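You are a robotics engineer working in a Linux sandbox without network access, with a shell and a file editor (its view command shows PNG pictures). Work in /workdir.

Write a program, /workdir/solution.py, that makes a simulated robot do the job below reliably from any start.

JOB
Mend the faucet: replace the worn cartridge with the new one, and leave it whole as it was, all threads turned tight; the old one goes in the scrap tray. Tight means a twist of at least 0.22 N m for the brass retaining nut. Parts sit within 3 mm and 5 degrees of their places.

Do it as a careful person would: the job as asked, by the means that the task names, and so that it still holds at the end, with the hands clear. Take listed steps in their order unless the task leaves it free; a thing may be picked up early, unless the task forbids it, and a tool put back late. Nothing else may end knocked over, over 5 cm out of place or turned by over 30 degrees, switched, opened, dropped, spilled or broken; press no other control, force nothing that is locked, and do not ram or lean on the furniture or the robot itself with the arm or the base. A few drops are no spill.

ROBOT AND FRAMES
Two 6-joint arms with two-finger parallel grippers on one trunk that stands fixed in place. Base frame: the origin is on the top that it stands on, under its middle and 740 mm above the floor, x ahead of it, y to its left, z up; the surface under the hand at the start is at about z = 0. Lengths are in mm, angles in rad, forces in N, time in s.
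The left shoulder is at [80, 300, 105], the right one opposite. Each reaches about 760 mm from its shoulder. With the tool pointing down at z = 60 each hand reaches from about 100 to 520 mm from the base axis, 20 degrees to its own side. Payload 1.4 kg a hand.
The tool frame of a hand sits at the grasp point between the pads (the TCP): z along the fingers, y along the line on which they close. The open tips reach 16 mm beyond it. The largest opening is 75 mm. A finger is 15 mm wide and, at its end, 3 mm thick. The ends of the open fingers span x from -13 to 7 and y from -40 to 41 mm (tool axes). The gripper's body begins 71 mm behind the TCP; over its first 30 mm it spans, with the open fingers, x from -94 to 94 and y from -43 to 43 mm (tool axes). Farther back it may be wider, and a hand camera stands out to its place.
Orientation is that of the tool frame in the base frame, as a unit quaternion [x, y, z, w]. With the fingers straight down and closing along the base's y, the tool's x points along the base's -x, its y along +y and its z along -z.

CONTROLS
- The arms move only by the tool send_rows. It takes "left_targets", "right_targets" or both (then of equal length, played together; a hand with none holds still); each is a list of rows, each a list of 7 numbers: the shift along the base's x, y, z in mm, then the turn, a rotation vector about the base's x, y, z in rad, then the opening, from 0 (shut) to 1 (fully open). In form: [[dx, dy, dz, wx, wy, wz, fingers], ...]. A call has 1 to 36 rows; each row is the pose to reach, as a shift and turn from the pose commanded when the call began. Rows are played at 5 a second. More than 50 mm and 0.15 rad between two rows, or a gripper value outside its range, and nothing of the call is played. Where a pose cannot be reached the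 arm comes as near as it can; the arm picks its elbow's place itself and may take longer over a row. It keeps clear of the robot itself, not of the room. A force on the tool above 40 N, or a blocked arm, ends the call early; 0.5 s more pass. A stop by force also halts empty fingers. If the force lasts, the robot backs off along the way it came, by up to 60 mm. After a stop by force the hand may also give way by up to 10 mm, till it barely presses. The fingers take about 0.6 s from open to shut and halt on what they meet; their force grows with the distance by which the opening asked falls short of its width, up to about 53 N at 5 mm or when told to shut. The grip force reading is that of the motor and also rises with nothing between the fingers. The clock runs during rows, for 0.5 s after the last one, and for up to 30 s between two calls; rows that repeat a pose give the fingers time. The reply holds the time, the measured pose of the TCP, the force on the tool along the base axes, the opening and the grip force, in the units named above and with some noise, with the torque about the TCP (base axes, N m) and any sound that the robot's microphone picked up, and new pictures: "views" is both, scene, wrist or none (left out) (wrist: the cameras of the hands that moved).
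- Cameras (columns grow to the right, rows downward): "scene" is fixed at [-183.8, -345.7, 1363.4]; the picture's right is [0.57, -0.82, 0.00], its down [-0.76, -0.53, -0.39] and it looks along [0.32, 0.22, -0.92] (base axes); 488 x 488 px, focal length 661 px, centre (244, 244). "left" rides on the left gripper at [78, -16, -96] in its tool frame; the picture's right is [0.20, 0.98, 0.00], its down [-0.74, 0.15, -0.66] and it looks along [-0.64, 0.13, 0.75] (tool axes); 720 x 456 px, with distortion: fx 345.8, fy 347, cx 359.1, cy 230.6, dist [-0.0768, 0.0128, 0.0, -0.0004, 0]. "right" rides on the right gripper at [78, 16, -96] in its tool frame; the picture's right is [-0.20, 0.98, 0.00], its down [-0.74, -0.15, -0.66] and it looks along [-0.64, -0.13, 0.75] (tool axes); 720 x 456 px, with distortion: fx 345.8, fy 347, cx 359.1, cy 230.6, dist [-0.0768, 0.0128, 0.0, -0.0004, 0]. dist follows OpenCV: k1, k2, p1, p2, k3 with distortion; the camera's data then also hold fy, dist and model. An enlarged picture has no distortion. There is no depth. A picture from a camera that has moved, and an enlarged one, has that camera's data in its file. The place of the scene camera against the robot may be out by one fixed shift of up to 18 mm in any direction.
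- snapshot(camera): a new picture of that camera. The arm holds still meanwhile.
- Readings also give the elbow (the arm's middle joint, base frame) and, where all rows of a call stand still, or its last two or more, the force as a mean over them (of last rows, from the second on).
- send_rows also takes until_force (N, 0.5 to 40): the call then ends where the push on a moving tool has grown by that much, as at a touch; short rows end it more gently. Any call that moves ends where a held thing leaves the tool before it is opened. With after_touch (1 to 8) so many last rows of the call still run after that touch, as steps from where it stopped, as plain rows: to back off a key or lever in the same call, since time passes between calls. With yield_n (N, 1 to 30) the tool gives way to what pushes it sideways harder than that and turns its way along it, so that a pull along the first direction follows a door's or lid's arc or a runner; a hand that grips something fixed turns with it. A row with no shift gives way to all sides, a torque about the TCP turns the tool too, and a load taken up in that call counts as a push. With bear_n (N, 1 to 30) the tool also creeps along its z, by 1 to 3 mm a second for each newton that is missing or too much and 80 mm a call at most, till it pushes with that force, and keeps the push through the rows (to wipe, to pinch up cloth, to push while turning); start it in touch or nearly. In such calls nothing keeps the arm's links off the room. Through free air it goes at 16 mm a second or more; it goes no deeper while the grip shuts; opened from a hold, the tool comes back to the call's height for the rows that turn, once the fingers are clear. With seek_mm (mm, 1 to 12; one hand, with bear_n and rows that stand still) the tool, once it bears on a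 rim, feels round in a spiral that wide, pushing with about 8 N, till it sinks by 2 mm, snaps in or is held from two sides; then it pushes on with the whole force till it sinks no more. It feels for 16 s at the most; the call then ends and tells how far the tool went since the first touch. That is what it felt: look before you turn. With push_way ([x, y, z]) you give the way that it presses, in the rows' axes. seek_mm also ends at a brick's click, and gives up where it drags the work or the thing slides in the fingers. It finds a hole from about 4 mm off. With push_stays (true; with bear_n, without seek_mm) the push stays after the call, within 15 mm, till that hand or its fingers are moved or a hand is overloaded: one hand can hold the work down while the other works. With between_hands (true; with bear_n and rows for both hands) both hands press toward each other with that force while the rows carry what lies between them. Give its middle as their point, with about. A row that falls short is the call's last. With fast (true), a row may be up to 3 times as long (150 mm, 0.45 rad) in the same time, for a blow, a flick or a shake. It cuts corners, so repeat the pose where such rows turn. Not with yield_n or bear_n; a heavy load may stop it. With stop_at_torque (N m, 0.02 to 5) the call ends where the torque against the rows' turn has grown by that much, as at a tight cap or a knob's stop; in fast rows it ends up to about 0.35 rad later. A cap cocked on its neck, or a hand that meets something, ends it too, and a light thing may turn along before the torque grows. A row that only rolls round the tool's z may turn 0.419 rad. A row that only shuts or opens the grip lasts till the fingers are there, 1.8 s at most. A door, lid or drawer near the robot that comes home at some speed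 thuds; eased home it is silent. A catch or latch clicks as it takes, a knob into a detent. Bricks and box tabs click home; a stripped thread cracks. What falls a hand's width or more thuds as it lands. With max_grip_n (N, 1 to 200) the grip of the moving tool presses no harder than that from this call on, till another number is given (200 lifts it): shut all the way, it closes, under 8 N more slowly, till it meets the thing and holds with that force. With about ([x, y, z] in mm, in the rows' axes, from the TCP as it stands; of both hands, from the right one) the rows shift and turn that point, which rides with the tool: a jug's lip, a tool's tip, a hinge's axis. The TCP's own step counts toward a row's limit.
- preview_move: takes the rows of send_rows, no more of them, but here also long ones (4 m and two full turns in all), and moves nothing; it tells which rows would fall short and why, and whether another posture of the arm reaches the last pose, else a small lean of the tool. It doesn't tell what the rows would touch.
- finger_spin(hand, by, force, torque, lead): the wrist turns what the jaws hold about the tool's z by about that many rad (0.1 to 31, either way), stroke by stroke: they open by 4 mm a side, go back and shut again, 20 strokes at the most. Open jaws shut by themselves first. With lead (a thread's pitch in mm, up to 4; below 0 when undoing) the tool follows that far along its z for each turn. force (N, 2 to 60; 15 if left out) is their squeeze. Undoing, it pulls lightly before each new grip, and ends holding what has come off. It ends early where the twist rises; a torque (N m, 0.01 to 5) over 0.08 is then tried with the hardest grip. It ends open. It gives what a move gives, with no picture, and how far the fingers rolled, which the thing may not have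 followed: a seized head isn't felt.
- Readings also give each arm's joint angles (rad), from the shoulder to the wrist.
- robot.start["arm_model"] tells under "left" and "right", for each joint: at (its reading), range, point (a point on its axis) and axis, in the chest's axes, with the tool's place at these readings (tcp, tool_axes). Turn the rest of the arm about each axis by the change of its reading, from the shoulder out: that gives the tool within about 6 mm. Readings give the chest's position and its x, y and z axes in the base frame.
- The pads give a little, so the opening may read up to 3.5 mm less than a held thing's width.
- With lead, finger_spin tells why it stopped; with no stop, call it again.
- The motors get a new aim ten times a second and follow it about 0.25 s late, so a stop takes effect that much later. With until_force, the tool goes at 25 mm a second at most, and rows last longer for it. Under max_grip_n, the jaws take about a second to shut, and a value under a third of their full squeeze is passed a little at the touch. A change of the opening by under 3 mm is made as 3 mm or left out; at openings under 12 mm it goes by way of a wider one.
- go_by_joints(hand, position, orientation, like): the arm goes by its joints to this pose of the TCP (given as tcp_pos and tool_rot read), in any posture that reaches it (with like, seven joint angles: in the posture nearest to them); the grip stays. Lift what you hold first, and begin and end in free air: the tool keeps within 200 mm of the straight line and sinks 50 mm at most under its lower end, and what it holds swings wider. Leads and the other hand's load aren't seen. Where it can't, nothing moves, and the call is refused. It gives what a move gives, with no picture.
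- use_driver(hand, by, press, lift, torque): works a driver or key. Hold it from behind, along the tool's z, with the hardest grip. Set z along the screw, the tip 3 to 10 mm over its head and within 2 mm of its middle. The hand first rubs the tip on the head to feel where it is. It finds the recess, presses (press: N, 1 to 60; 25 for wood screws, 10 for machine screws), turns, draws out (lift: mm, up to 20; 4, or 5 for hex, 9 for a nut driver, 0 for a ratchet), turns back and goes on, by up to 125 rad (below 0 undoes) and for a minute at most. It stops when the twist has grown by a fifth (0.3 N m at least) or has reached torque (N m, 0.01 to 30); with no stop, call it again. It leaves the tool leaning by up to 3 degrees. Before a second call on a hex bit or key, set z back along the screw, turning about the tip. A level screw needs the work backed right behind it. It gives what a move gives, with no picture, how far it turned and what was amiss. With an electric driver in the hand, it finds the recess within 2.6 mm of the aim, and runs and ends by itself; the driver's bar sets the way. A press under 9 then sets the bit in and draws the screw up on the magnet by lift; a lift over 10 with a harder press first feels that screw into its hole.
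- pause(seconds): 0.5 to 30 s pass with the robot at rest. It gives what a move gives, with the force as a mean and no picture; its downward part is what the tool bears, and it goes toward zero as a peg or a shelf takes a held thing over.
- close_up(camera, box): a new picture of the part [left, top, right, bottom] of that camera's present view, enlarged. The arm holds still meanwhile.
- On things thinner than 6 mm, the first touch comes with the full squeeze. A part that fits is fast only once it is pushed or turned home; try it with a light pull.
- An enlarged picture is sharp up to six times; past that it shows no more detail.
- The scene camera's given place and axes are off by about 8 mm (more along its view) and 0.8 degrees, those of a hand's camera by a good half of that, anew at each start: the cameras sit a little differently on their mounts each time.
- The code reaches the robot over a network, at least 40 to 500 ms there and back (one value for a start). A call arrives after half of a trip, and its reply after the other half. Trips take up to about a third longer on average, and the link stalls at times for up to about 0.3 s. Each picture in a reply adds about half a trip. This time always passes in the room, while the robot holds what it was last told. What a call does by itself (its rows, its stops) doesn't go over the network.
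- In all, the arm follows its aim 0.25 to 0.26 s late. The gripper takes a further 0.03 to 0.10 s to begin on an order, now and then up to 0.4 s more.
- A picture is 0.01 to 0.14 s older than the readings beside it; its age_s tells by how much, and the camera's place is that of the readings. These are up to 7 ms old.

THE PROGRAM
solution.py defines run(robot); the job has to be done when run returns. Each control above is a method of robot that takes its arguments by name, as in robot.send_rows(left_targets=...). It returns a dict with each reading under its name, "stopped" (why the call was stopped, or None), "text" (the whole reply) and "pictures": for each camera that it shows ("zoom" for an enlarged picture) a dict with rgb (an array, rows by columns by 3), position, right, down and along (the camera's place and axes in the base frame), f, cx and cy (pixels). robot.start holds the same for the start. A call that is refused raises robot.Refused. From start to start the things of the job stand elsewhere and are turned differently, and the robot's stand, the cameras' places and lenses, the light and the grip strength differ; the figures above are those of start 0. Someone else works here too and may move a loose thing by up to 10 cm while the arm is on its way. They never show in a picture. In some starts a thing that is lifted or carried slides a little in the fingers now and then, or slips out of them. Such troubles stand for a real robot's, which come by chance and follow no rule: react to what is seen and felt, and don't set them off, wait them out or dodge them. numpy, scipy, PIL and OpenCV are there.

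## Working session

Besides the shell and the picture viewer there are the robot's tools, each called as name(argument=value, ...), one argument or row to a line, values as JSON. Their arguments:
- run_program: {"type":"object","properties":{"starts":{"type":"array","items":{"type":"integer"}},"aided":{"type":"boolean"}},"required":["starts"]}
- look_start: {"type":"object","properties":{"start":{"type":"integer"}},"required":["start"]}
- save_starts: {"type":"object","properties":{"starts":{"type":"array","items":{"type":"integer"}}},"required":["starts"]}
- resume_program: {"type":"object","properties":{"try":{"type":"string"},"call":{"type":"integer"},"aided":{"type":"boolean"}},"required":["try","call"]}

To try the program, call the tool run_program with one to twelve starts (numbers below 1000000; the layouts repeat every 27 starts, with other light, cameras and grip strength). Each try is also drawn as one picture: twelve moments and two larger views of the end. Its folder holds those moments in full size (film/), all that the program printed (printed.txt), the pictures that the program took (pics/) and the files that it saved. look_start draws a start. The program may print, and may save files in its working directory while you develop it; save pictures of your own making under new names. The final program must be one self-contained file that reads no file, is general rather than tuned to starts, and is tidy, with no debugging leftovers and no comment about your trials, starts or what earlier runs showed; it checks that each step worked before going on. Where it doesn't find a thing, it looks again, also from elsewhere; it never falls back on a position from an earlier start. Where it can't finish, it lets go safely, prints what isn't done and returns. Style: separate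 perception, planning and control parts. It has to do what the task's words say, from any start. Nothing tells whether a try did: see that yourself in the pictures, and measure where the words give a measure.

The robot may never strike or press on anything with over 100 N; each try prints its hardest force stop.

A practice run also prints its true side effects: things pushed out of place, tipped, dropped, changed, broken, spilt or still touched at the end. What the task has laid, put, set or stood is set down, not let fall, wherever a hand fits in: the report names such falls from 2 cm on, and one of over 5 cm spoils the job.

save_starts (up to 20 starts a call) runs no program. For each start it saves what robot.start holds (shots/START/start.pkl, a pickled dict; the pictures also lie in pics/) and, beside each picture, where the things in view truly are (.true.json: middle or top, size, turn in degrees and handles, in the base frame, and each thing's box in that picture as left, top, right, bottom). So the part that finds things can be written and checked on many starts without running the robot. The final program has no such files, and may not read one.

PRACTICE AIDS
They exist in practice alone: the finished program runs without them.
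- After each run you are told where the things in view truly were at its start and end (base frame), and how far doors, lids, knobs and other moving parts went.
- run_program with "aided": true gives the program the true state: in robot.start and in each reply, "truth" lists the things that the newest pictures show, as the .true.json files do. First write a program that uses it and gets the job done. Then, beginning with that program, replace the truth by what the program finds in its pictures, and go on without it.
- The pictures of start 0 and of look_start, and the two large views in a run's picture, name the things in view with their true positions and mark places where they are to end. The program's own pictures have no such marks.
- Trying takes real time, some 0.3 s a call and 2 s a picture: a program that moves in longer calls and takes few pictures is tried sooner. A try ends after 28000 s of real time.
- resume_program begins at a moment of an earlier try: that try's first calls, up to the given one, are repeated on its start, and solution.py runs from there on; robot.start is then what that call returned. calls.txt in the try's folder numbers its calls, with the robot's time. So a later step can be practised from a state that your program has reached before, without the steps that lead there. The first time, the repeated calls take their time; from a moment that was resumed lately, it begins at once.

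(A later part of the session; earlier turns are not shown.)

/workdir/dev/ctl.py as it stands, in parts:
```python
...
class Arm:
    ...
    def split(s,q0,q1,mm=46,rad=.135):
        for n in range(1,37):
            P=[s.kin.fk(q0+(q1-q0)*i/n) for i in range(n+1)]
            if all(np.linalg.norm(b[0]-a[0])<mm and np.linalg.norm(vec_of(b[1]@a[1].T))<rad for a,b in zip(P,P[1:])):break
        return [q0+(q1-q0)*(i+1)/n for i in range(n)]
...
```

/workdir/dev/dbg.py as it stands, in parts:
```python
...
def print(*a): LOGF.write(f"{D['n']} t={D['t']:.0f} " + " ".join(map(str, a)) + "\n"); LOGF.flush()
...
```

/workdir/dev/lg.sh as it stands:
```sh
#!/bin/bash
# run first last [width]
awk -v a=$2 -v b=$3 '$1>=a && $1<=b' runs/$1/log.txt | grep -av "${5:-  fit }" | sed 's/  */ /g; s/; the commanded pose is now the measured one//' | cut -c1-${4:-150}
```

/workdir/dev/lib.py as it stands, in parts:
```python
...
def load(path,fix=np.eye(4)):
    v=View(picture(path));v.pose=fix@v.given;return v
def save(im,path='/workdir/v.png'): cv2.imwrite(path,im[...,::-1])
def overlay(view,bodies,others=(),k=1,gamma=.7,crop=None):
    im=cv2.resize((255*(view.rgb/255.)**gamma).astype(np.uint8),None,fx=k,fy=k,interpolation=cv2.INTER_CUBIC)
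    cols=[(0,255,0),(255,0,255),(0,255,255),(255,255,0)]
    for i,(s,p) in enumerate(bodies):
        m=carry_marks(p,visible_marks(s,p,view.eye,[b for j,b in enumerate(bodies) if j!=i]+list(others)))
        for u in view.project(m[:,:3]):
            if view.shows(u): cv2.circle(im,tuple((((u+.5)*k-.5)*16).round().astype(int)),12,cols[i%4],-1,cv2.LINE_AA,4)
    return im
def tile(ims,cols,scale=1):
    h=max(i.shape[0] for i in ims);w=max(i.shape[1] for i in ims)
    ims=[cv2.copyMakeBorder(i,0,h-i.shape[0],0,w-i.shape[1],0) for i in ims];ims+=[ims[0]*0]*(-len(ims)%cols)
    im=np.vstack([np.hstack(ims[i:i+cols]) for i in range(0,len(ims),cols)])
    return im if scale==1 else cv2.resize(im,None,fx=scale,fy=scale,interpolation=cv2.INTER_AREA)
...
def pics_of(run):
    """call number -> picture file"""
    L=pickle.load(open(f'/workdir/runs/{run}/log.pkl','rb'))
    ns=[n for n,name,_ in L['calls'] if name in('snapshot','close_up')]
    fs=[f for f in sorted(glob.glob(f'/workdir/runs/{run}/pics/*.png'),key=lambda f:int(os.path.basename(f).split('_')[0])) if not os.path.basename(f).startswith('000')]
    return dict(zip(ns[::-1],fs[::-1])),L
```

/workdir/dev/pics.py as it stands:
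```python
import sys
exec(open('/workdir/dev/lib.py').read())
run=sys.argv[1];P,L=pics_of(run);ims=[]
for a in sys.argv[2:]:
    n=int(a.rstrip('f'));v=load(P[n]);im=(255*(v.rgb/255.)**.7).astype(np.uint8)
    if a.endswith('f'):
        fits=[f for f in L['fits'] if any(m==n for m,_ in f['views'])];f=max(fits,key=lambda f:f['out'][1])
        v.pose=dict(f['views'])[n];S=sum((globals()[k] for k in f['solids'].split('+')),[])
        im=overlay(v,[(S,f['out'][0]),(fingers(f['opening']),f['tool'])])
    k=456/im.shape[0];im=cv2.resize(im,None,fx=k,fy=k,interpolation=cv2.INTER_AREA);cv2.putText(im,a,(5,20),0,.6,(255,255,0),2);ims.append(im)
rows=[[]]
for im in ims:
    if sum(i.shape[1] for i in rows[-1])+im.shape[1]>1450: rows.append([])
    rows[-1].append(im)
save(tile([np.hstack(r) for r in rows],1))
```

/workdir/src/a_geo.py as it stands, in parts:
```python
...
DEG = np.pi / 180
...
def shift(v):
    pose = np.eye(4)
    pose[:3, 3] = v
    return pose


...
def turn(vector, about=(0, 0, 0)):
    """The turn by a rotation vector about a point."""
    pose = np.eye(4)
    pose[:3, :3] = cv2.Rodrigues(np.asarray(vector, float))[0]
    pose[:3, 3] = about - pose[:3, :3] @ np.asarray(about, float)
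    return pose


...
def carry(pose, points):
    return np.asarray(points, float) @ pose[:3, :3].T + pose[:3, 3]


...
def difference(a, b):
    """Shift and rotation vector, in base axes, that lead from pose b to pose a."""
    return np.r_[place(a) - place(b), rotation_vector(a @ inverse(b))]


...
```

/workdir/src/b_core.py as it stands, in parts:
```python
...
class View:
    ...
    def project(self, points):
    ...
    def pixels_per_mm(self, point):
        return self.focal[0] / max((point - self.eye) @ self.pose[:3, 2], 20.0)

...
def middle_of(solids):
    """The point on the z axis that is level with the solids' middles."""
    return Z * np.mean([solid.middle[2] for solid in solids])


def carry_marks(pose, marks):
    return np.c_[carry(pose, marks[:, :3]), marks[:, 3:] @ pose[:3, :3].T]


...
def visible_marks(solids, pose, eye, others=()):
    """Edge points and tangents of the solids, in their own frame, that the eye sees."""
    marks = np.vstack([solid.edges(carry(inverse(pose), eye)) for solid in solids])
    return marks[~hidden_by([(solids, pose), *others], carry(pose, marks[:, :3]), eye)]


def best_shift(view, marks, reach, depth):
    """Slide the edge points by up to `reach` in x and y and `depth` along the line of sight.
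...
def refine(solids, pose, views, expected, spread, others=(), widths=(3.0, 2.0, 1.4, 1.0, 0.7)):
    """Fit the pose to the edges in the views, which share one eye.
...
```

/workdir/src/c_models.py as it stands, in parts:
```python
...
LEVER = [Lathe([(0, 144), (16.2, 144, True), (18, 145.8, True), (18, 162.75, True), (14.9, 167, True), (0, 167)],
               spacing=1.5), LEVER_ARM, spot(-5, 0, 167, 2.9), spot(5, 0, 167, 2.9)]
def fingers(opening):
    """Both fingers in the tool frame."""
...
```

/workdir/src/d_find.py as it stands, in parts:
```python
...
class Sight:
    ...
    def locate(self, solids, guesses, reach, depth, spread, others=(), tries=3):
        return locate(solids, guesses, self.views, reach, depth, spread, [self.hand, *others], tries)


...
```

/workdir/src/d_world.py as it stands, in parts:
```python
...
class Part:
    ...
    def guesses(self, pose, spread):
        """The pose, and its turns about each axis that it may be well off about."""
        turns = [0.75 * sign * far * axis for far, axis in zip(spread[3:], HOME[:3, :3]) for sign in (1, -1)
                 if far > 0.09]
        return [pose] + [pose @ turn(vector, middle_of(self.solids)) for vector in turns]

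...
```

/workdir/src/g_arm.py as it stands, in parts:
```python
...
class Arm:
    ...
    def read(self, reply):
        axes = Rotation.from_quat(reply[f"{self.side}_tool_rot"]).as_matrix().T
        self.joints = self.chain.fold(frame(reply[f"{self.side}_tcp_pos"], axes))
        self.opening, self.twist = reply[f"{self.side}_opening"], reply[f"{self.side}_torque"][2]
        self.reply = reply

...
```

```bash
cd /workdir && grep -a -h "Trouble" runs/033_start*/log.txt | cut -d' ' -f3- | sort | uniq -c | sort -rn; grep -a "leant\|  ! " runs/033_start*/log.txt | grep -av "heard: \(pop\|snap\|thud\)$" | sed 's/runs.033_start//; s/log.txt://; s/  */ /g; s/; the commanded pose is now the measured one//' | grep -av "torque\|twist" | cut -c1-200 | head -40
```

```text
     17 Trouble: a part was let slip.
     12 Trouble: the nut does not go onto the faucet.
      8 Trouble: a part slipped from the fingers.
      6 Trouble: the nut is not to be found.
      1 Trouble: the new cartridge is not where it was.
      1 Trouble: the lever does not go onto the faucet.
31/279 t=536 ! send_rows heard: thud | stopped in row 9 (right hand): the held thing left the tool
31/340 t=667 ! send_rows stopped in row 9 (right hand): the held thing left the tool
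33/113 t=244 ! send_rows stopped in row 33 (right hand): the held thing left the tool
33/470 t=972 ! send_rows heard: thud | stopped in row 13 (right hand): the held thing left the tool
33/714 t=1388 ! send_rows heard: thud | stopped in row 10 (right hand): the held thing left the tool
38/455 t=900 ! send_rows stopped in row 5 (left hand): the held thing left the tool
43/155 t=300 ! send_rows heard: thud | stopped in row 31 (right hand): the held thing left the tool
47/239 t=449 ! send_rows stopped in row 6 (right hand): the held thing left the tool
```

```bash
cd /workdir && bash dev/lg.sh 033_start38 680 710 170; for x in "31 279" "31 340" "33 113" "33 470" "33 714" "43 155" "47 239"; do set -- $x; echo "== $x"; bash dev/lg.sh 033_start$1 $(($2-4)) $2 150; done
```

```text
681 t=1570 see worn cartridge True [306.0 263.7 52.0] tilt 11 T [304.0, 261.0, 38.0] yaw -59.0 tilt 10 z [-4.0, 80.0]
681 t=1570 pick left worn cartridge lean 0 at [306 264 52] tilt 11
682 t=1577 travel left [304 262 115] [1.5 -1.5 -0.3 -0.1 -0.5 0.3]
684 t=1577 see worn cartridge True [301.8 265.0 46.6] tilt 10 T [304.0, 261.0, 38.0] yaw -59.0 tilt 10 z [-4.0, 80.0]
687 t=1581 see worn cartridge True [301.6 264.5 45.1] tilt 9 T [304.0, 261.0, 38.0] yaw -59.0 tilt 10 z [-4.0, 80.0]
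688 t=1585 settle [0.3 -0.4 0.9 0.1 -0.1 -0.1] sag [-0.1 -0.1 1.2 2.2 -0.3 -0.4]
689 t=1587 shut 22.7 22.5 55.9
689 t=1587 lift_off take worn cartridge
690 t=1589 slide z=103.1 push 0 [-0.1 0.1 -1.0 0.0 0.1 -0.1] f [-0 0 -3]
691 t=1595 travel left [370 507 225] [0.4 1.8 -3.0 -0.0 0.5 -0.0]
692 t=1595 tray [332 432 0] [4 -8 0] [[335.0, 435.0, 15.0]]
692 t=1595 set_down worn cartridge [332 432 35]
693 t=1600 travel left [332 432 102] [1.2 1.1 1.2 0.2 -0.5 -0.4]
695 t=1600 see worn cartridge True [334.0 432.4 90.1] tilt 1 T [336.0, 433.0, 82.0] yaw -15.0 tilt 3 z [42.0, 123.0]
696 t=1603 slide z=71.8 push 0 [1.1 0.8 -1.2 -0.1 -0.1 -0.2] f [1 0 1]
697 t=1604 slide z=65.8 push 0 [1.0 -0.0 1.0 0.2 -0.2 0.1] f [1 1 0]
698 t=1606 slide z=59.8 push 0 [1.0 0.4 4.7 0.1 -0.2 0.1] f [2 1 6]
701 t=1610 slide z=115.0 push 0 [0.0 -0.3 -0.7 -0.0 0.0 -0.0] f [1 -1 -1]
703 t=1610 see worn cartridge True [334.0 424.4 51.1] tilt 10 T [338.0, 425.0, 42.0] yaw -12.0 tilt 10 z [0.0, 84.0]
704 t=1615 travel left [376 498 225] [0.2 0.3 -0.9 -0.3 0.4 0.0]
705 t=1615 tray [332 436 0] [0 4 0] [[335.0, 435.0, 15.0]]
707 t=1615 see worn cartridge True [338.9 425.5 52.8] tilt 11 T [338.0, 425.0, 42.0] yaw -12.0 tilt 10 z [0.0, 84.0]
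707 t=1615 Done: see the worn cartridge in the tray.
708 t=1620 travel left [271 415 215] [0.9 0.5 0.4 0.3 -0.2 -0.0]
== 31 279
276 t=528 see nut True [145.2 -535.9 16.1] tilt 2 T [143.0, -530.0, 11.0] yaw 74.0 tilt 0 z [0.0, 22.0]
277 t=530 shut 31.4 31.2 59.5
277 t=530 lift_off take nut
278 t=533 slide z=74.4 push 0 [0.2 -0.1 0.8 -0.2 -0.0 -0.0] f [1 -1 -3]
279 t=536 ! send_rows heard: thud | stopped in row 9 (right hand): the held thing left the tool
279 t=536 Trouble: a part slipped from the fingers.
== 31 340
336 t=655 see nut True [235.2 169.8 15.2] tilt 1 T [230.0, 169.0, 11.0] yaw 179.0 tilt 0 z [0.0, 22.0]
337 t=659 settle [-1.5 1.0 -1.8 0.1 0.1 0.0] sag [0.1 2.1 2.2 1.2 0.8 0.3]
338 t=663 settle [-0.9 0.4 1.5 0.1 0.2 0.0] sag [1.4 0.1 1.9 2.1 0.3 0.5]
339 t=664 shut 31.4 30.9 59.9
339 t=664 lift_off take nut
340 t=667 ! send_rows stopped in row 9 (right hand): the held thing left the tool
340 t=667 Trouble: a part slipped from the fingers.
== 33 113
109 t=228 see lever True [165.1 -61.5 163.3] tilt 1 T [126.0, -47.0, 155.0] yaw -115.0 tilt 0 z [144.0, 167.0]
110 t=233 settle [-0.6 -1.0 -0.2 0.2 0.0 0.1] sag [-0.4 2.1 2.6 0.4 1.1 0.1]
111 t=235 shut 34.6 35.0 53.4
111 t=235 lift_off take lever
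112 t=237 ! send_rows heard: pop
112 t=237 slide z=186.9 push 0 [2.6 2.2 -7.1 -1.7 0.2 0.5] f [-0 1 -2]
112 t=237 set_down lever [178 -521 15]
113 t=244 ! send_rows stopped in row 33 (right hand): the held thing left the tool
113 t=244 Trouble: a part slipped from the fingers.
== 33 470
467 t=964 see nut True [166.9 -61.3 155.4] tilt 0 T [158.0, -61.0, 151.0] yaw 156.0 tilt 0 z [140.0, 162.0]
468 t=968 slide z=143.1 push 0 [-0.4 -0.3 20.9 3.0 -1.2 -0.2] f [1 1 16]
469 t=969 slide z=167.6 push 0 [-0.5 0.3 -2.4 -0.7 0.3 0.3] f [-1 -2 -2]
469 t=969 Trouble: the nut does not go onto the faucet.
469 t=969 set_down nut [304 -248 5]
470 t=972 ! send_rows heard: thud | stopped in row 13 (right hand): the held thing left the tool
470 t=972 Trouble: a part slipped from the fingers.
== 33 714
710 t=1377 settle [2.2 0.1 0.5 0.0 -0.2 0.0] sag [-2.9 6.9 2.2 -4.5 2.4 -0.5]
711 t=1380 settle [1.0 1.2 0.8 0.1 0.0 0.1] sag [-1.1 5.9 0.5 -5.2 1.2 -0.2]
712 t=1382 shut 31.4 31.2 53.4
712 t=1382 lift_off take nut
713 t=1385 slide z=70.4 push 0 [-2.0 -0.8 0.4 -0.1 0.5 -0.0] f [1 1 -2]
714 t=1388 ! send_rows heard: thud | stopped in row 10 (right hand): the held thing left the tool
714 t=1388 Trouble: a part slipped from the fingers.
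== 43 155
151 t=283 shut 31.4 31.2 50.7
152 t=289 stroke False lift 7.0 twist -0.04 open 31.2 [1.8 0.6 0.3 0.4 -0.6 -0.1]
153 t=291 slide z=157.5 push 0 [0.2 0.1 -0.9 0.0 0.0 -0.1] f [0 -2 -1]
153 t=291 lift_off take nut
154 t=293 slide z=196.5 push 0 [0.3 -0.0 -0.3 -0.1 0.3 -0.2] f [1 -0 -3]
154 t=293 set_down nut [352 -432 5]
155 t=300 ! send_rows heard: thud | stopped in row 31 (right hand): the held thing left the tool
155 t=300 Trouble: a part slipped from the fingers.
== 47 239
236 t=440 shut 31.4 31.2 55.5
237 t=446 stroke False lift 6.4 twist -0.02 open 31.2 [-1.3 2.8 0.4 1.0 0.3 0.1]
238 t=447 slide z=157.0 push 0 [-0.1 -0.7 -1.3 -0.2 0.3 -0.1] f [-2 -1 -2]
238 t=447 lift_off take nut
239 t=449 ! send_rows stopped in row 6 (right hand): the held thing left the tool
239 t=449 Trouble: a part slipped from the fingers.
```

```bash
cd /workdir && grep -a -l "lever does not go" runs/033_start*/log.txt; grep -a "TESTDROP" runs/033_start*/log.txt | sed 's/runs.033_start//; s/log.txt://; s/  */ /g' | tr '\n' ';'; echo; f=$(grep -a -l "lever does not go" runs/033_start*/log.txt); n=$(grep -a "lever does not go" $f | cut -d' ' -f1); r=$(basename $(dirname $f)); bash dev/lg.sh $r $((n-70)) $((n+45)) 150 "  fit \|settle" | head -90
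```

```text
runs/033_start37/log.txt
29/157 t=291 TESTDROP nut [352 183 60];29/206 t=372 TESTDROP new cartridge [208 3 189];33/154 t=347 TESTDROP lever [263 371 89];33/194 t=434 TESTDROP lever [329 -471 212];35/156 t=286 TESTDROP nut toss [351 261 249];37/381 t=695 TESTDROP dome [293 -149 178];37/401 t=732 TESTDROP dome toss [336 -384 215];38/218 t=438 TESTDROP worn cartridge [327 439 215];38/255 t=527 TESTDROP new cartridge [263 -61 192];39/76 t=165 TESTDROP lever toss [355 -321 246];39/302 t=611 TESTDROP nut toss [338 -375 212];47/468 t=826 TESTDROP dome [233 -96 180];47/497 t=873 TESTDROP dome [230 -96 172];57/304 t=584 TESTDROP nut [231 -111 194];57/392 t=776 TESTDROP dome [228 -115 164];61/115 t=236 TESTDROP lever toss [347 -300 207];61/492 t=938 TESTDROP lever toss [325 -421 220];
479 t=872 gauge dome lift 0.1 yaw 0.0 T [300.0, -148.0, 129.0] yaw 89.0 tilt 0 z [115.0, 143.0]
479 t=872 Done: put the dome on.
479 t=872 pick right lever lean 8 at [187 -507 24] tilt 10
480 t=877 travel right [186 -506 73] [-0.8 0.5 -1.4 -0.1 -0.1 0.3]
482 t=877 see lever True [189.8 -501.5 23.8] tilt 9 T [174.0, -485.0, 9.0] yaw -109.0 tilt 10 z [-12.0, 29.0]
485 t=881 see lever True [188.3 -501.9 23.8] tilt 10 T [174.0, -485.0, 9.0] yaw -109.0 tilt 10 z [-12.0, 29.0]
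487 t=886 shut 34.6 35.0 54.7
487 t=886 lift_off take lever
488 t=889 slide z=67.3 push 0 [-0.5 0.8 -1.4 0.0 -0.0 -0.2] f [-0 -0 -2]
489 t=894 travel right [291 -149 189] [0.7 0.7 -2.5 0.1 0.2 0.0]
489 t=894 line_up lever 19 nudge [0.0 0.0 0.0]
491 t=894 see lever True [295.0 -147.3 186.6] tilt 1 T [281.0, -173.0, 179.0] yaw -34.0 tilt 1 z [167.0, 191.0]
494 t=898 see lever True [295.2 -151.1 180.1] tilt 1 T [281.0, -177.0, 172.0] yaw -35.0 tilt 0 z [161.0, 184.0]
497 t=902 see lever True [295.6 -149.5 183.0] tilt 0 T [281.0, -174.0, 175.0] yaw -35.0 tilt 1 z [163.0, 187.0]
500 t=906 see lever True [295.0 -150.3 183.1] tilt 0 T [281.0, -175.0, 175.0] yaw -35.0 tilt 1 z [163.0, 187.0]
501 t=909 slide z=163.0 push 0 [-0.7 0.2 9.0 0.9 -1.4 0.1] f [2 1 6]
502 t=910 slide z=181.5 push 0 [0.1 -0.0 -2.4 0.0 0.1 -0.0] f [-1 -1 -2]
502 t=910 line_up lever 19 nudge [0.0 0.0 0.0]
504 t=910 see lever True [295.5 -150.3 179.0] tilt 0 T [281.0, -175.0, 171.0] yaw -35.0 tilt 1 z [160.0, 183.0]
505 t=912 slide z=162.9 push 0 [-0.3 1.0 9.0 0.8 -1.2 0.2] f [3 1 6]
506 t=914 slide z=181.4 push 0 [-0.3 -0.5 -2.1 -0.2 0.2 -0.0] f [-3 -0 -3]
506 t=914 line_up lever 19 nudge [1.1 0.7 0.0]
508 t=914 see lever True [294.7 -151.1 179.6] tilt 0 T [280.0, -175.0, 172.0] yaw -36.0 tilt 1 z [160.0, 184.0]
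511 t=918 see lever True [295.8 -150.1 180.1] tilt 0 T [281.0, -174.0, 173.0] yaw -37.0 tilt 1 z [161.0, 184.0]
514 t=922 see lever True [297.6 -149.2 180.4] tilt 0 T [283.0, -174.0, 172.0] yaw -37.0 tilt 1 z [161.0, 184.0]
517 t=926 see lever True [295.4 -148.9 182.2] tilt 0 T [280.0, -173.0, 174.0] yaw -37.0 tilt 1 z [162.0, 186.0]
520 t=930 see lever True [296.8 -149.7 181.5] tilt 0 T [281.0, -173.0, 174.0] yaw -39.0 tilt 1 z [162.0, 186.0]
521 t=933 slide z=163.1 push 0 [-1.3 0.3 7.5 0.5 -0.9 -0.2] f [2 1 3]
522 t=934 slide z=181.6 push 0 [0.2 -0.4 0.8 0.3 0.1 -0.2] f [-4 -2 -4]
522 t=934 line_up lever 19 nudge [-1.1 -0.7 0.0]
524 t=934 see lever True [296.6 -150.1 182.8] tilt 0 T [281.0, -174.0, 175.0] yaw -38.0 tilt 1 z [163.0, 187.0]
527 t=938 see lever True [294.4 -150.9 181.4] tilt 0 T [279.0, -175.0, 173.0] yaw -38.0 tilt 1 z [161.0, 185.0]
528 t=941 slide z=162.9 push 0 [0.5 1.0 8.8 1.1 -1.4 -0.0] f [2 1 6]
529 t=942 slide z=181.4 push 0 [-0.2 -0.9 0.8 0.2 -0.4 0.1] f [-2 -1 -2]
529 t=942 line_up lever 19 nudge [-0.7 1.1 0.0]
531 t=942 see lever True [293.7 -151.6 182.3] tilt 0 T [278.0, -176.0, 174.0] yaw -38.0 tilt 1 z [162.0, 187.0]
534 t=946 see lever True [293.1 -149.9 182.0] tilt 0 T [278.0, -174.0, 174.0] yaw -38.0 tilt 1 z [162.0, 186.0]
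537 t=951 see lever True [293.7 -148.7 182.0] tilt 0 T [278.0, -172.0, 174.0] yaw -38.0 tilt 1 z [161.0, 186.0]
540 t=955 see lever True [294.7 -149.5 181.8] tilt 0 T [279.0, -173.0, 174.0] yaw -39.0 tilt 1 z [162.0, 186.0]
541 t=958 slide z=163.2 push 0 [0.2 0.1 5.3 0.3 -1.2 -0.2] f [2 1 3]
542 t=959 slide z=181.7 push 0 [-0.2 -0.7 -0.1 0.2 0.0 -0.3] f [-1 0 -1]
542 t=959 line_up lever 19 nudge [0.7 -1.1 0.0]
544 t=959 see lever True [294.2 -150.2 181.7] tilt 0 T [278.0, -174.0, 174.0] yaw -39.0 tilt 1 z [162.0, 186.0]
547 t=963 see lever True [295.5 -151.3 182.4] tilt 0 T [280.0, -175.0, 174.0] yaw -38.0 tilt 1 z [162.0, 187.0]
548 t=966 slide z=163.2 push 0 [-1.6 1.6 8.4 1.0 -1.1 0.2] f [1 -0 4]
549 t=967 slide z=181.7 push 0 [-0.8 -0.2 -0.8 0.2 -0.1 -0.2] f [-3 -1 -2]
549 t=967 Trouble: the lever does not go onto the faucet.
549 t=967 set_down lever [266 -439 15]
550 t=972 travel right [262 -436 56] [-1.7 1.6 -0.2 0.5 -0.0 -0.2]
552 t=972 see lever True [262.9 -435.3 56.1] tilt 12 T [246.0, -419.0, 41.0] yaw -112.0 tilt 11 z [20.0, 62.0]
553 t=974 slide z=25.9 push 0 [-0.8 1.5 -0.6 0.1 0.2 -0.0] f [-0 -0 -0]
554 t=976 slide z=19.9 push 0 [-1.0 1.3 2.0 0.2 0.2 0.0] f [-1 2 5]
555 t=977 slide z=13.9 push 0 [-1.5 0.7 7.9 0.2 0.1 -0.1] f [-1 1 11]
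558 t=981 slide z=72.5 push 0 [-0.8 0.6 2.1 -0.2 -0.3 -0.0] f [-0 1 -1]
560 t=981 see lever True [264.2 -437.1 23.2] tilt 10 T [247.0, -418.0, 9.0] yaw -112.0 tilt 10 z [-12.0, 29.0]
560 t=981 search right lever
561 t=986 travel right [237 -450 226] [-1.3 0.9 -2.6 0.8 0.6 0.0]
562 t=986 suspects [263 -438 18] [218 -419 18] [188 -400 18] T [247.0, -418.0, 9.0] yaw -112.0 tilt 10 z [-12.0, 29.0]
563 t=994 travel right [168 -426 148] [1.0 -0.4 3.5 -0.1 -1.1 0.2]
566 t=1002 travel right [318 -362 148] [1.4 -0.8 2.5 -0.1 -0.7 -0.1]
568 t=1002 identify [564, 567] [263 -438 18] 0.82 [268 -437 24] tilt 10 T [247.0, -418.0, 9.0] yaw -112.0 tilt 10 z [-12.0, 29.0]
568 t=1002 pick right lever lean 8 at [268 -437 24] tilt 10
569 t=1011 travel right [267 -436 74] [2.5 -1.7 1.8 -0.1 -0.5 0.2]
571 t=1011 see lever True [264.0 -436.7 22.6] tilt 10 T [247.0, -418.0, 9.0] yaw -112.0 tilt 10 z [-12.0, 29.0]
574 t=1014 see lever True [263.0 -436.7 23.0] tilt 10 T [247.0, -418.0, 9.0] yaw -112.0 tilt 10 z [-12.0, 29.0]
575 t=1016 shut 34.6 35.0 55.1
575 t=1016 lift_off take lever
576 t=1019 slide z=66.5 push 0 [-0.5 1.0 -0.0 0.2 0.2 0.0] f [1 0 -2]
577 t=1023 travel right [294 -150 190] [-0.1 2.5 -0.1 0.1 0.1 -0.9]
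577 t=1023 line_up lever 19 nudge [0.0 0.0 0.0]
579 t=1023 see lever True [294.9 -147.4 189.9] tilt 0 T [276.0, -169.0, 182.0] yaw -46.0 tilt 0 z [171.0, 194.0]
582 t=1027 see lever True [295.2 -149.6 181.3] tilt 0 T [276.0, -171.0, 174.0] yaw -46.0 tilt 0 z [162.0, 186.0]
583 t=1030 slide z=162.8 push 0 [0.1 -0.1 1.3 0.2 -0.2 -0.2] f [1 1 2]
585 t=1033 ! send_rows heard: snap
585 t=1033 pressed f [-1 0 19] lift [-0.5 -0.1 -2.2]
588 t=1037 slide z=192.5 push 0 [-1.1 -0.6 1.2 0.2 -0.4 0.1] f [-1 -1 -1]
590 t=1037 gauge lever lift -0.0 yaw -0.0 T [276.0, -171.0, 155.0] yaw -46.0 tilt 0 z [144.0, 167.0]
590 t=1037 Done: put the lever on.
591 t=1040 travel right [271 -415 215] [-5.6 0.2 1.1 -0.3 0.4 0.5]
592 t=1043 travel left [408 244 225] [1.2 0.7 -0.3 0.6 0.3 -0.3]
593 t=1043 tray [336 224 0] [4 0 0] [[340.0, 228.0, 15.0]]
```

```bash
cd /workdir && bash dev/lg.sh 033_start37 480 497 150 "XXX" | grep -a "fit\|shut"; rm -f v.png; python3 dev/pics.py 033_start37 481f 484f 490f 493f 578f 581f
```

```text
482 t=877 fit LEVER r30 0.57 [2.9 5.8 0.2 2.5 -1.3 7.5]
485 t=881 fit LEVER r30 0.55 [-1.5 -0.4 -0.1 -0.9 -0.2 6.9]
487 t=886 shut 34.6 35.0 54.7
491 t=894 fit FAUCET+CARTRIDGE+DOME r8 0.84 [0.5 -0.4 0.5 -0.1 0.1 -0.1]
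491 t=894 fit LEVER r10 0.53 [0.6 1.0 0.2 -0.7 0.2 1.3]
494 t=898 fit FAUCET+CARTRIDGE+DOME r8 0.83 [0.0 -0.2 0.3 0.1 0.0 0.1]
494 t=898 fit LEVER r10 0.55 [-0.1 -0.0 0.1 -0.2 0.1 -0.1]
497 t=902 fit FAUCET+CARTRIDGE+DOME r8 0.83 [0.5 -0.8 0.5 0.1 -0.0 0.1]
497 t=902 fit LEVER r10 0.54 [0.0 0.0 0.0 0.1 -0.2 0.4]
```

View /workdir/v.png

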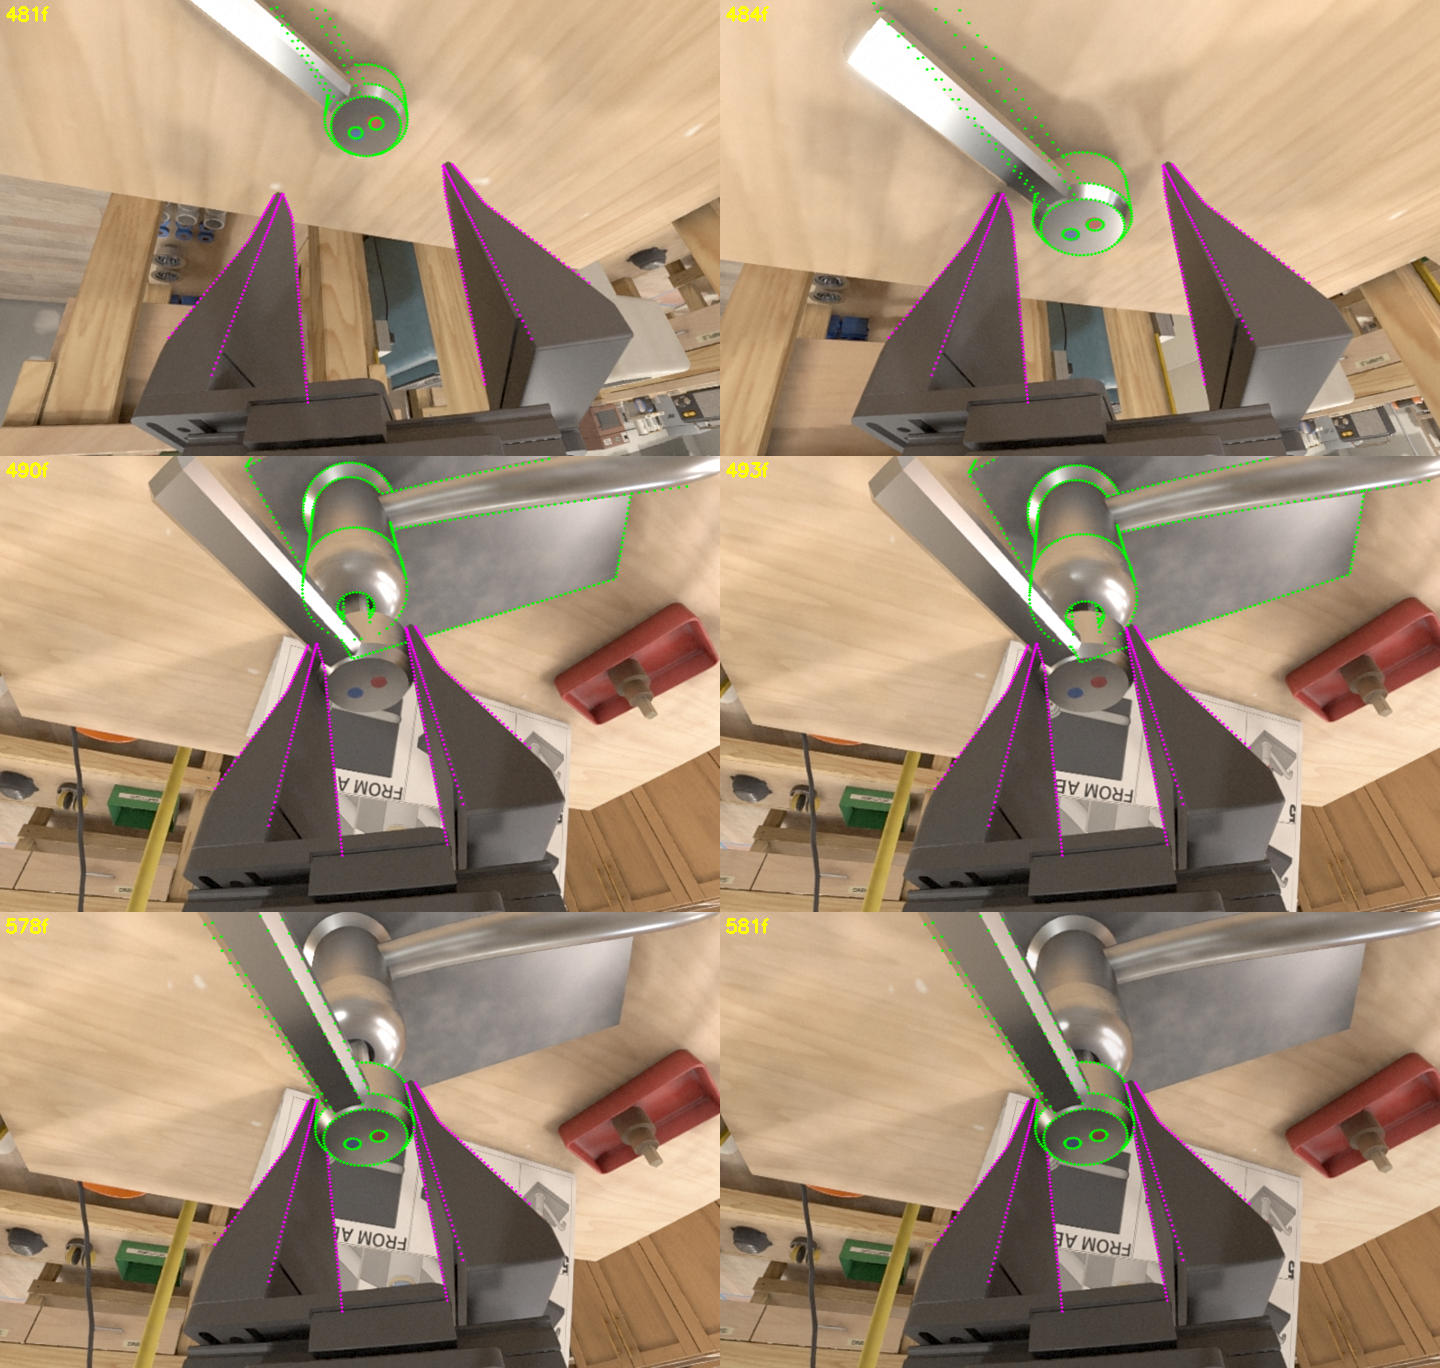

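```bash
cd /workdir && cat src/d_find.py | sed -n 1,110p; cat > dev/t53.py <<'EOF'
exec(open('/workdir/dev/off.py').read())
run='033_start37';P,L=pics_of(run)
for n in (481,484):
    f=[f for f in L['fits'] if f['solids']=='LEVER' and f['views'][0][0]==n][0]
    views=[]
    for m,p in f['views']:
        v=load(P[m]);v.pose=p;views.append(v)
    others=[(sum((globals()[k] for k in a.split('+')),[]),b) for a,b in f['others'] if a]+[(fingers(f['opening']),f['tool'])]
    g0=f['guesses'][0];m=shift(middle_of(LEVER))
    for a in range(-16,13,4):
        g=g0@turn(Z*a*DEG,middle_of(LEVER))
        marks=carry_marks(g,visible_marks(LEVER,g,views[0].eye,others));sc,st=best_shift(views[0],marks,30,8)
        p,s=refine(LEVER,shift(st)@g,views,g,f['spread'],others)
        print(n,a,'score %.2f'%sc,st,'share %.2f'%s,difference(p@m,g0@m)*[1,1,1,57.3,57.3,57.3])
EOF
python3 dev/t53.py
```

```text
# ----------------------------------------------------------------------------
# Finding things with the hand cameras
# ----------------------------------------------------------------------------

ROUGH = [25, 25, 12, 0.06, 0.06, 0.08]
# Colours: redness and blueness against the table's, and how far a pixel may be from that.
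CHROME, BRASS, BLUE, BROWN = (-0.13, 0.18, 0.19), (0.09, -0.36, 0.2), (-0.38, 0.56, 0.33), (0.06, -0.02, 0.13)
CELL = 4.0
GRID = np.stack(np.meshgrid(np.arange(-60, 560, CELL), np.arange(-660, 660, CELL), 0.0), -1)[:, :, 0]


class HandCamera:
    """Where a camera sits on its hand: as given, and as its view of the fingers shows."""

    def __init__(self, chain, picture, tool):
        self.chain = chain
        self.given = self.mount = inverse(tool) @ View(picture).given
        self.table_colour = np.zeros(2)

    def calibrate(self, sights):
        views = [sight.pictures[0] for sight in sights]
        for view in views:
            view.pose = self.given
        pose, share = locate(fingers(sights[0].opening), [HOME], views, 16, 16, [10] * 3 + [0.007] * 3)
        if share < 0.5:
            raise Trouble("a hand's camera does not show its fingers")
        self.mount = inverse(pose) @ self.given
        near = (GRID[..., 0] > 120) & (GRID[..., 0] < 400) & (np.abs(GRID[..., 1] - self.chain.base[1]) < 180)
        self.table_colour = np.array([np.nanmedian([sight.from_above(chroma(sight.pictures[0])[..., k], 0)[near]
                                                    for sight in sights]) for k in (0, 1)])


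class Sight:
    """What a hand's camera sees from one posture: a wide picture, and perhaps a close one."""

    LOAD = Block.prism(rectangle(70, 40), -30, 65)      # the room that a held part may take up

    def __init__(self, camera, picture, opening, loaded=False):
        self.camera, self.opening, self.loaded, self.pictures = camera, opening, loaded, [View(picture)]
        self.joints = camera.chain.fold(self.pictures[0].given @ inverse(camera.given))

    @property
    def tool(self):
        return self.camera.chain.pose_at(self.joints)

    @property
    def views(self):
        """The pictures, placed by all that is known of the arm by now."""
        fix = self.tool @ self.camera.mount @ inverse(self.pictures[0].given)
        for view in self.pictures:
            view.pose = fix @ view.given
        return self.pictures

    @property
    def hand(self):
        return fingers(self.opening), self.tool

    @property
    def middle(self):
        """The point of the table in the middle of what the fingers leave free."""
        view = self.views[0]
        return view.at_height(view.size * (0.5, 0.25), 0)

    def open_pixels(self):
        """Mask of the wide picture without the gripper."""
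        view, (solids, tool) = self.views[0], self.hand
        mask = np.ones(view.rgb.shape[:2], np.uint8)
        for solid in solids + [self.LOAD] * self.loaded:
            outline = cv2.convexHull(view.project(carry(tool, solid.corners)).astype(np.int32))
            cv2.fillConvexPoly(mask, outline, 0)
        mask[int(0.75 * len(mask)):] = 0
        return cv2.erode(mask, np.ones((21, 21), np.uint8))

    def from_above(self, image, height):
        """An image of the wide picture's size, laid on the grid at this height; NaN where unseen."""
        view = self.views[0]
        pixels = view.project(GRID + Z * height)
        steep = unit(view.eye - GRID)[..., 2] > 0.5
        seen = view.shows(pixels) & steep & (sample(self.open_pixels(), pixels) > 0)
        return np.where(seen, sample(image.astype(np.float32), pixels), np.nan)

    def shows(self, point):
        view = self.views[0]
        return view.shows(view.project(point))

    def tint(self):
        """Redness and blueness of the wide picture, against the table's colour."""
        return chroma(self.pictures[0]) - self.camera.table_colour

    def coloured(self, colour):
        return np.linalg.norm(self.tint() - colour[:2], axis=2) < colour[2]

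    def colour_share(self, colour, solids, pose, others):
        """How much of what the wide picture shows of the solids has this colour."""
        view = self.views[0]
        pixels = view.project(carry(pose, visible_marks(solids, pose, view.eye, [self.hand, *others])[:, :3]))
        inside = np.zeros(view.rgb.shape[:2], np.uint8)
        if len(pixels):
            cv2.fillConvexPoly(inside, cv2.convexHull(pixels.astype(np.int32)), 1)
        return inside[self.coloured(colour)].sum() / max(inside.sum(), 50)

    def locate(self, solids, guesses, reach, depth, spread, others=(), tries=3):
        return locate(solids, guesses, self.views, reach, depth, spread, [self.hand, *others], tries)


def chroma(view):
    return view.log[..., ::2] - view.log[..., 1:2]

481 -16 score 0.20 [ 6.33  0.65 -4.92] share 0.53 [  2.89   5.79   0.24   5.4   -3.74 -15.17]
481 -12 score 0.20 [ 6.3   0.65 -4.92] share 0.53 [  2.9    5.79   0.25   5.07  -3.45 -12.55]
481 -8 score 0.21 [ 6.29  0.64 -4.92] share 0.54 [ 2.89  5.78  0.25  4.4  -2.92 -7.31]
481 -4 score 0.22 [2.15 6.44 0.  ] share 0.56 [ 2.91  5.77  0.23  3.88 -2.48 -3.31]
481 0 score 0.23 [2.14 6.42 0.  ] share 0.56 [ 2.91  5.77  0.23  3.27 -1.98  1.4 ]
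481 4 score 0.25 [2.14 6.43 0.  ] share 0.56 [ 2.9   5.78  0.24  2.91 -1.64  4.3 ]
481 8 score 0.25 [2.13 6.39 0.  ] share 0.58 [ 2.93  5.74  0.19  2.37 -1.26  8.16]
481 12 score 0.24 [2.13 6.38 0.  ] share 0.59 [ 2.92  5.75  0.22  1.76 -0.77 12.51]
484 -16 score 0.11 [-2.03  0.    0.  ] share 0.49 [ -1.49  -0.4   -0.07   2.72  -1.99 -16.08]
484 -12 score 0.13 [-2.03  0.    0.  ] share 0.48 [ -1.51  -0.38  -0.05   1.96  -1.55 -11.1 ]
484 -8 score 0.14 [-2.03  0.    0.  ] share 0.50 [-1.48 -0.42 -0.08  1.26 -1.33 -6.64]
484 -4 score 0.17 [-2.02  0.    0.  ] share 0.51 [-1.48 -0.4  -0.07  0.83 -1.06 -3.88]
484 0 score 0.18 [-2.02  0.    0.  ] share 0.51 [-1.47 -0.42 -0.08  0.17 -0.79  0.38]
484 4 score 0.18 [-2.01  0.    0.  ] share 0.54 [-1.48 -0.4  -0.06 -0.47 -0.43  4.15]
484 8 score 0.16 [-2.  0.  0.] share 0.57 [-1.43 -0.45 -0.09 -1.21 -0.1   8.37]
484 12 score 0.17 [-1.99  0.    0.  ] share 0.62 [-1.46 -0.44 -0.09 -1.94  0.16 12.84]
```

```bash
cd /workdir; grep -a "LEVER r\|see lever\|set_down lever\|pick.*lever" runs/033_start37/log.txt | sed 's/  */ /g' | cut -c1-150 | head -16; grep -a -h "fit LEVER r[13]0" runs/03[23]_start*/log.txt | awk '{print $6}' | sort -n | uniq -c | tr '\n' ' ' | sed 's/  */ /g'
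```

```text
46 t=80 fit FAUCET+CARTRIDGE+DOME+LEVER r36 0.76 [8.7 -8.0 3.3 -1.0 -0.2 -2.2]
48 t=85 fit FAUCET+CARTRIDGE+DOME+LEVER r36 0.81 [0.7 0.0 0.7 -0.3 -0.0 0.1]
50 t=92 fit FAUCET+CARTRIDGE+DOME+LEVER r36 0.76 [0.7 0.1 0.7 0.3 -0.1 -0.2]
53 t=102 fit FAUCET+CARTRIDGE+DOME+LEVER r36 0.79 [-0.8 0.4 -1.9 0.3 -0.4 0.0]
55 t=106 fit FAUCET+CARTRIDGE+DOME+LEVER r36 0.79 [1.9 -1.6 0.7 -0.1 -0.3 -0.2]
57 t=113 fit FAUCET+CARTRIDGE+DOME+LEVER r36 0.81 [0.9 0.7 -0.8 0.3 -0.3 -0.4]
104 t=195 pick right lever lean 8 at [299 -148 162] tilt 0
107 t=204 fit FAUCET+CARTRIDGE+DOME+LEVER r8 0.85 [-1.5 -0.4 -1.4 -0.0 -0.1 0.2]
107 t=204 see lever True [295.9 -149.5 161.8] tilt 0 T [276.0, -171.0, 155.0] yaw -46.0 tilt 0 z [144.0, 167.0]
110 t=208 fit FAUCET+CARTRIDGE+DOME+LEVER r8 0.81 [-1.3 -0.3 -0.3 0.1 -0.1 -0.0]
110 t=208 see lever True [295.7 -149.6 162.6] tilt 0 T [276.0, -171.0, 155.0] yaw -46.0 tilt 0 z [144.0, 167.0]
114 t=217 set_down lever [190 -510 15]
117 t=222 fit LEVER r10 0.86 [-0.4 0.1 -0.1 -2.7 -1.9 -0.2]
117 t=222 see lever True [186.8 -506.3 55.3] tilt 14 T [180.0, -478.0, 38.0] yaw -133.0 tilt 14 z [15.0, 62.0]
125 t=232 fit LEVER r30 0.84 [0.1 -0.5 0.7 0.2 1.4 -0.3]
125 t=232 see lever True [186.9 -507.2 23.6] tilt 10 T [180.0, -478.0, 9.0] yaw -134.0 tilt 10 z [-12.0, 29.0]
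 1 0.24 2 0.25 2 0.26 1 0.28 2 0.30 1 0.31 1 0.34 2 0.36 1 0.39 2 0.46 1 0.47 1 0.50 2 0.53 1 0.54 3 0.55 3 0.56 1 0.57 1 0.58 6 0.59 4 0.60 1 0.63 1 0.64 1 0.65 1 0.66 1 0.68 2 0.70 1 0.71 1 0.72 2 0.73 2 0.74 2 0.75 3 0.76 4 0.77 1 0.78 9 0.79 11 0.80 8 0.81 13 0.82 19 0.83 21 0.84 15 0.85 12 0.86 12 0.87 1 0.88 
```

```bash
cd /workdir && cat > dev/t54.py <<'EOF'
exec(open('/workdir/dev/off.py').read())
import sys
K={'LEVER':Lever,'DOME':Dome,'NUT':Nut,'CARTRIDGE':Cartridge};ims=[];tot={}
for run in sorted(os.path.basename(r) for r in glob.glob('/workdir/runs/03[23]_start*')):
    P,L=pics_of(run)
    for i,f in enumerate(L['fits']):
        if f['solids'] not in K or (f['reach'],f['depth']) not in ((30,8),(10,8)): continue
        t=tot.setdefault((f['solids'],f['reach']),[0,0,0]);t[0]+=1
        if not .45<=f['out'][1]<.65: continue
        t[1]+=1;views=[]
        for m,p in f['views']:
            v=load(P[m]);v.pose=p;views.append(v)
        others=[(fingers(f['opening']),f['tool'])]+[(sum((globals()[k] for k in a.split('+')),[]),b) for a,b in f['others'] if a]
        part=K[f['solids']]('x',0,None);g0=f['guesses'][0];sp=[20,20,12,.25,.25,part.wobble[2]]
        G=part.guesses(g0,sp)+[g0@turn(Z*y*DEG) for y in range(10,part.period,10)]
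        p,s=locate(part.solids,G,views,30,20,sp,others);m=shift(middle_of(part.solids))
        if s>f['out'][1]+.04:
            t[2]+=1;print(run,f['views'][0][0],f['solids'],f['reach'],'%.2f -> %.2f'%(f['out'][1],s),difference(p@m,f['out'][0]@m)*[1,1,1,57.3,57.3,57.3])
            v=views[-1];a=overlay(v,[(part.solids,p)],others);b=overlay(v,[(part.solids,f['out'][0])],others);c=v.project(carry(p,middle_of(part.solids))).astype(int)
            r=int(60*v.pixels_per_mm(carry(p,middle_of(part.solids))));cr=lambda im:cv2.resize(im[max(c[1]-r,0):c[1]+r,max(c[0]-r,0):c[0]+r],(200,200),interpolation=cv2.INTER_AREA)
            ims.append(np.hstack([cr(b),cr(a)]))
print(tot);save(tile(ims[:24],4))
EOF
rm -f v.png; python3 dev/t54.py
```

```text
032_start40 165 DOME 30 0.63 -> 0.72 [-0.83 -3.3   2.96 -1.24 -1.48  0.04]
032_start40 278 NUT 30 0.48 -> 0.52 [ -0.06  -0.29   0.45  -6.84  -1.91 -24.09]
032_start43 320 NUT 30 0.64 -> 0.70 [-1.97 -3.51  8.2  -0.39  8.79 -1.67]
032_start43 330 NUT 30 0.49 -> 0.68 [  0.35 -12.37  11.75 -14.57  -2.34  -8.35]
033_start33 136 LEVER 10 0.64 -> 0.74 [  0.99  -0.27  -0.28  -0.02 103.51  29.32]
033_start37 481 LEVER 30 0.57 -> 0.67 [ 0.01 -0.02 -0.02 -2.17  0.91 13.92]
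033_start37 484 LEVER 30 0.55 -> 0.81 [-0.07  0.05  0.05 -1.48  0.83 11.24]
033_start37 490 LEVER 10 0.53 -> 0.82 [-0.23 -0.13  0.26  0.1   0.4  10.43]
033_start37 493 LEVER 10 0.55 -> 0.83 [-0.13 -0.08  0.15  0.26  0.35 10.47]
033_start37 496 LEVER 10 0.54 -> 0.82 [-0.15 -0.09  0.14  0.06  0.26 10.15]
033_start37 499 LEVER 10 0.53 -> 0.82 [-0.16 -0.09  0.18  0.12  0.23 10.55]
033_start37 503 LEVER 10 0.56 -> 0.83 [-0.1  -0.07  0.12  0.27  0.26  9.01]
033_start37 507 LEVER 10 0.56 -> 0.83 [-0.17 -0.09  0.19  0.17  0.28  8.77]
033_start37 510 LEVER 10 0.56 -> 0.81 [-0.06 -0.03  0.06  0.17  0.28  8.66]
033_start37 513 LEVER 10 0.55 -> 0.74 [-0.17 -0.09  0.17  0.05  0.3   7.99]
033_start37 516 LEVER 10 0.59 -> 0.82 [-0.14 -0.07  0.14  0.21  0.31  7.18]
033_start37 519 LEVER 10 0.60 -> 0.82 [-0.12 -0.06  0.13  0.33  0.2   7.32]
033_start37 523 LEVER 10 0.58 -> 0.82 [-0.18 -0.06  0.22  0.24  0.19  7.58]
033_start37 526 LEVER 10 0.59 -> 0.83 [-0.11 -0.05  0.12  0.21  0.2   7.48]
033_start37 530 LEVER 10 0.60 -> 0.82 [-0.13 -0.07  0.16  0.3   0.21  7.65]
033_start37 533 LEVER 10 0.59 -> 0.83 [-0.07 -0.03  0.07  0.22  0.27  7.2 ]
033_start37 536 LEVER 10 0.59 -> 0.82 [-0.1  -0.04  0.09  0.3   0.26  6.61]
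033_start37 539 LEVER 10 0.59 -> 0.82 [-0.17 -0.07  0.16  0.13  0.29  7.02]
033_start37 543 LEVER 10 0.60 -> 0.83 [-0.16 -0.08  0.17  0.23  0.29  7.17]
033_start37 546 LEVER 10 0.59 -> 0.82 [-0.16 -0.08  0.18  0.25  0.25  7.5 ]
033_start37 551 LEVER 10 0.60 -> 0.83 [-0.15  0.15  0.13 -0.92  0.81  6.99]
{('LEVER', 10): [92, 21, 20], ('LEVER', 30): [73, 5, 2], ('DOME', 10): [125, 1, 0], ('DOME', 30): [69, 11, 1], ('NUT', 10): [437, 2, 0], ('NUT', 30): [118, 6, 3], ('CARTRIDGE', 30): [207, 6, 0], ('CARTRIDGE', 10): [146, 2, 0]}
```

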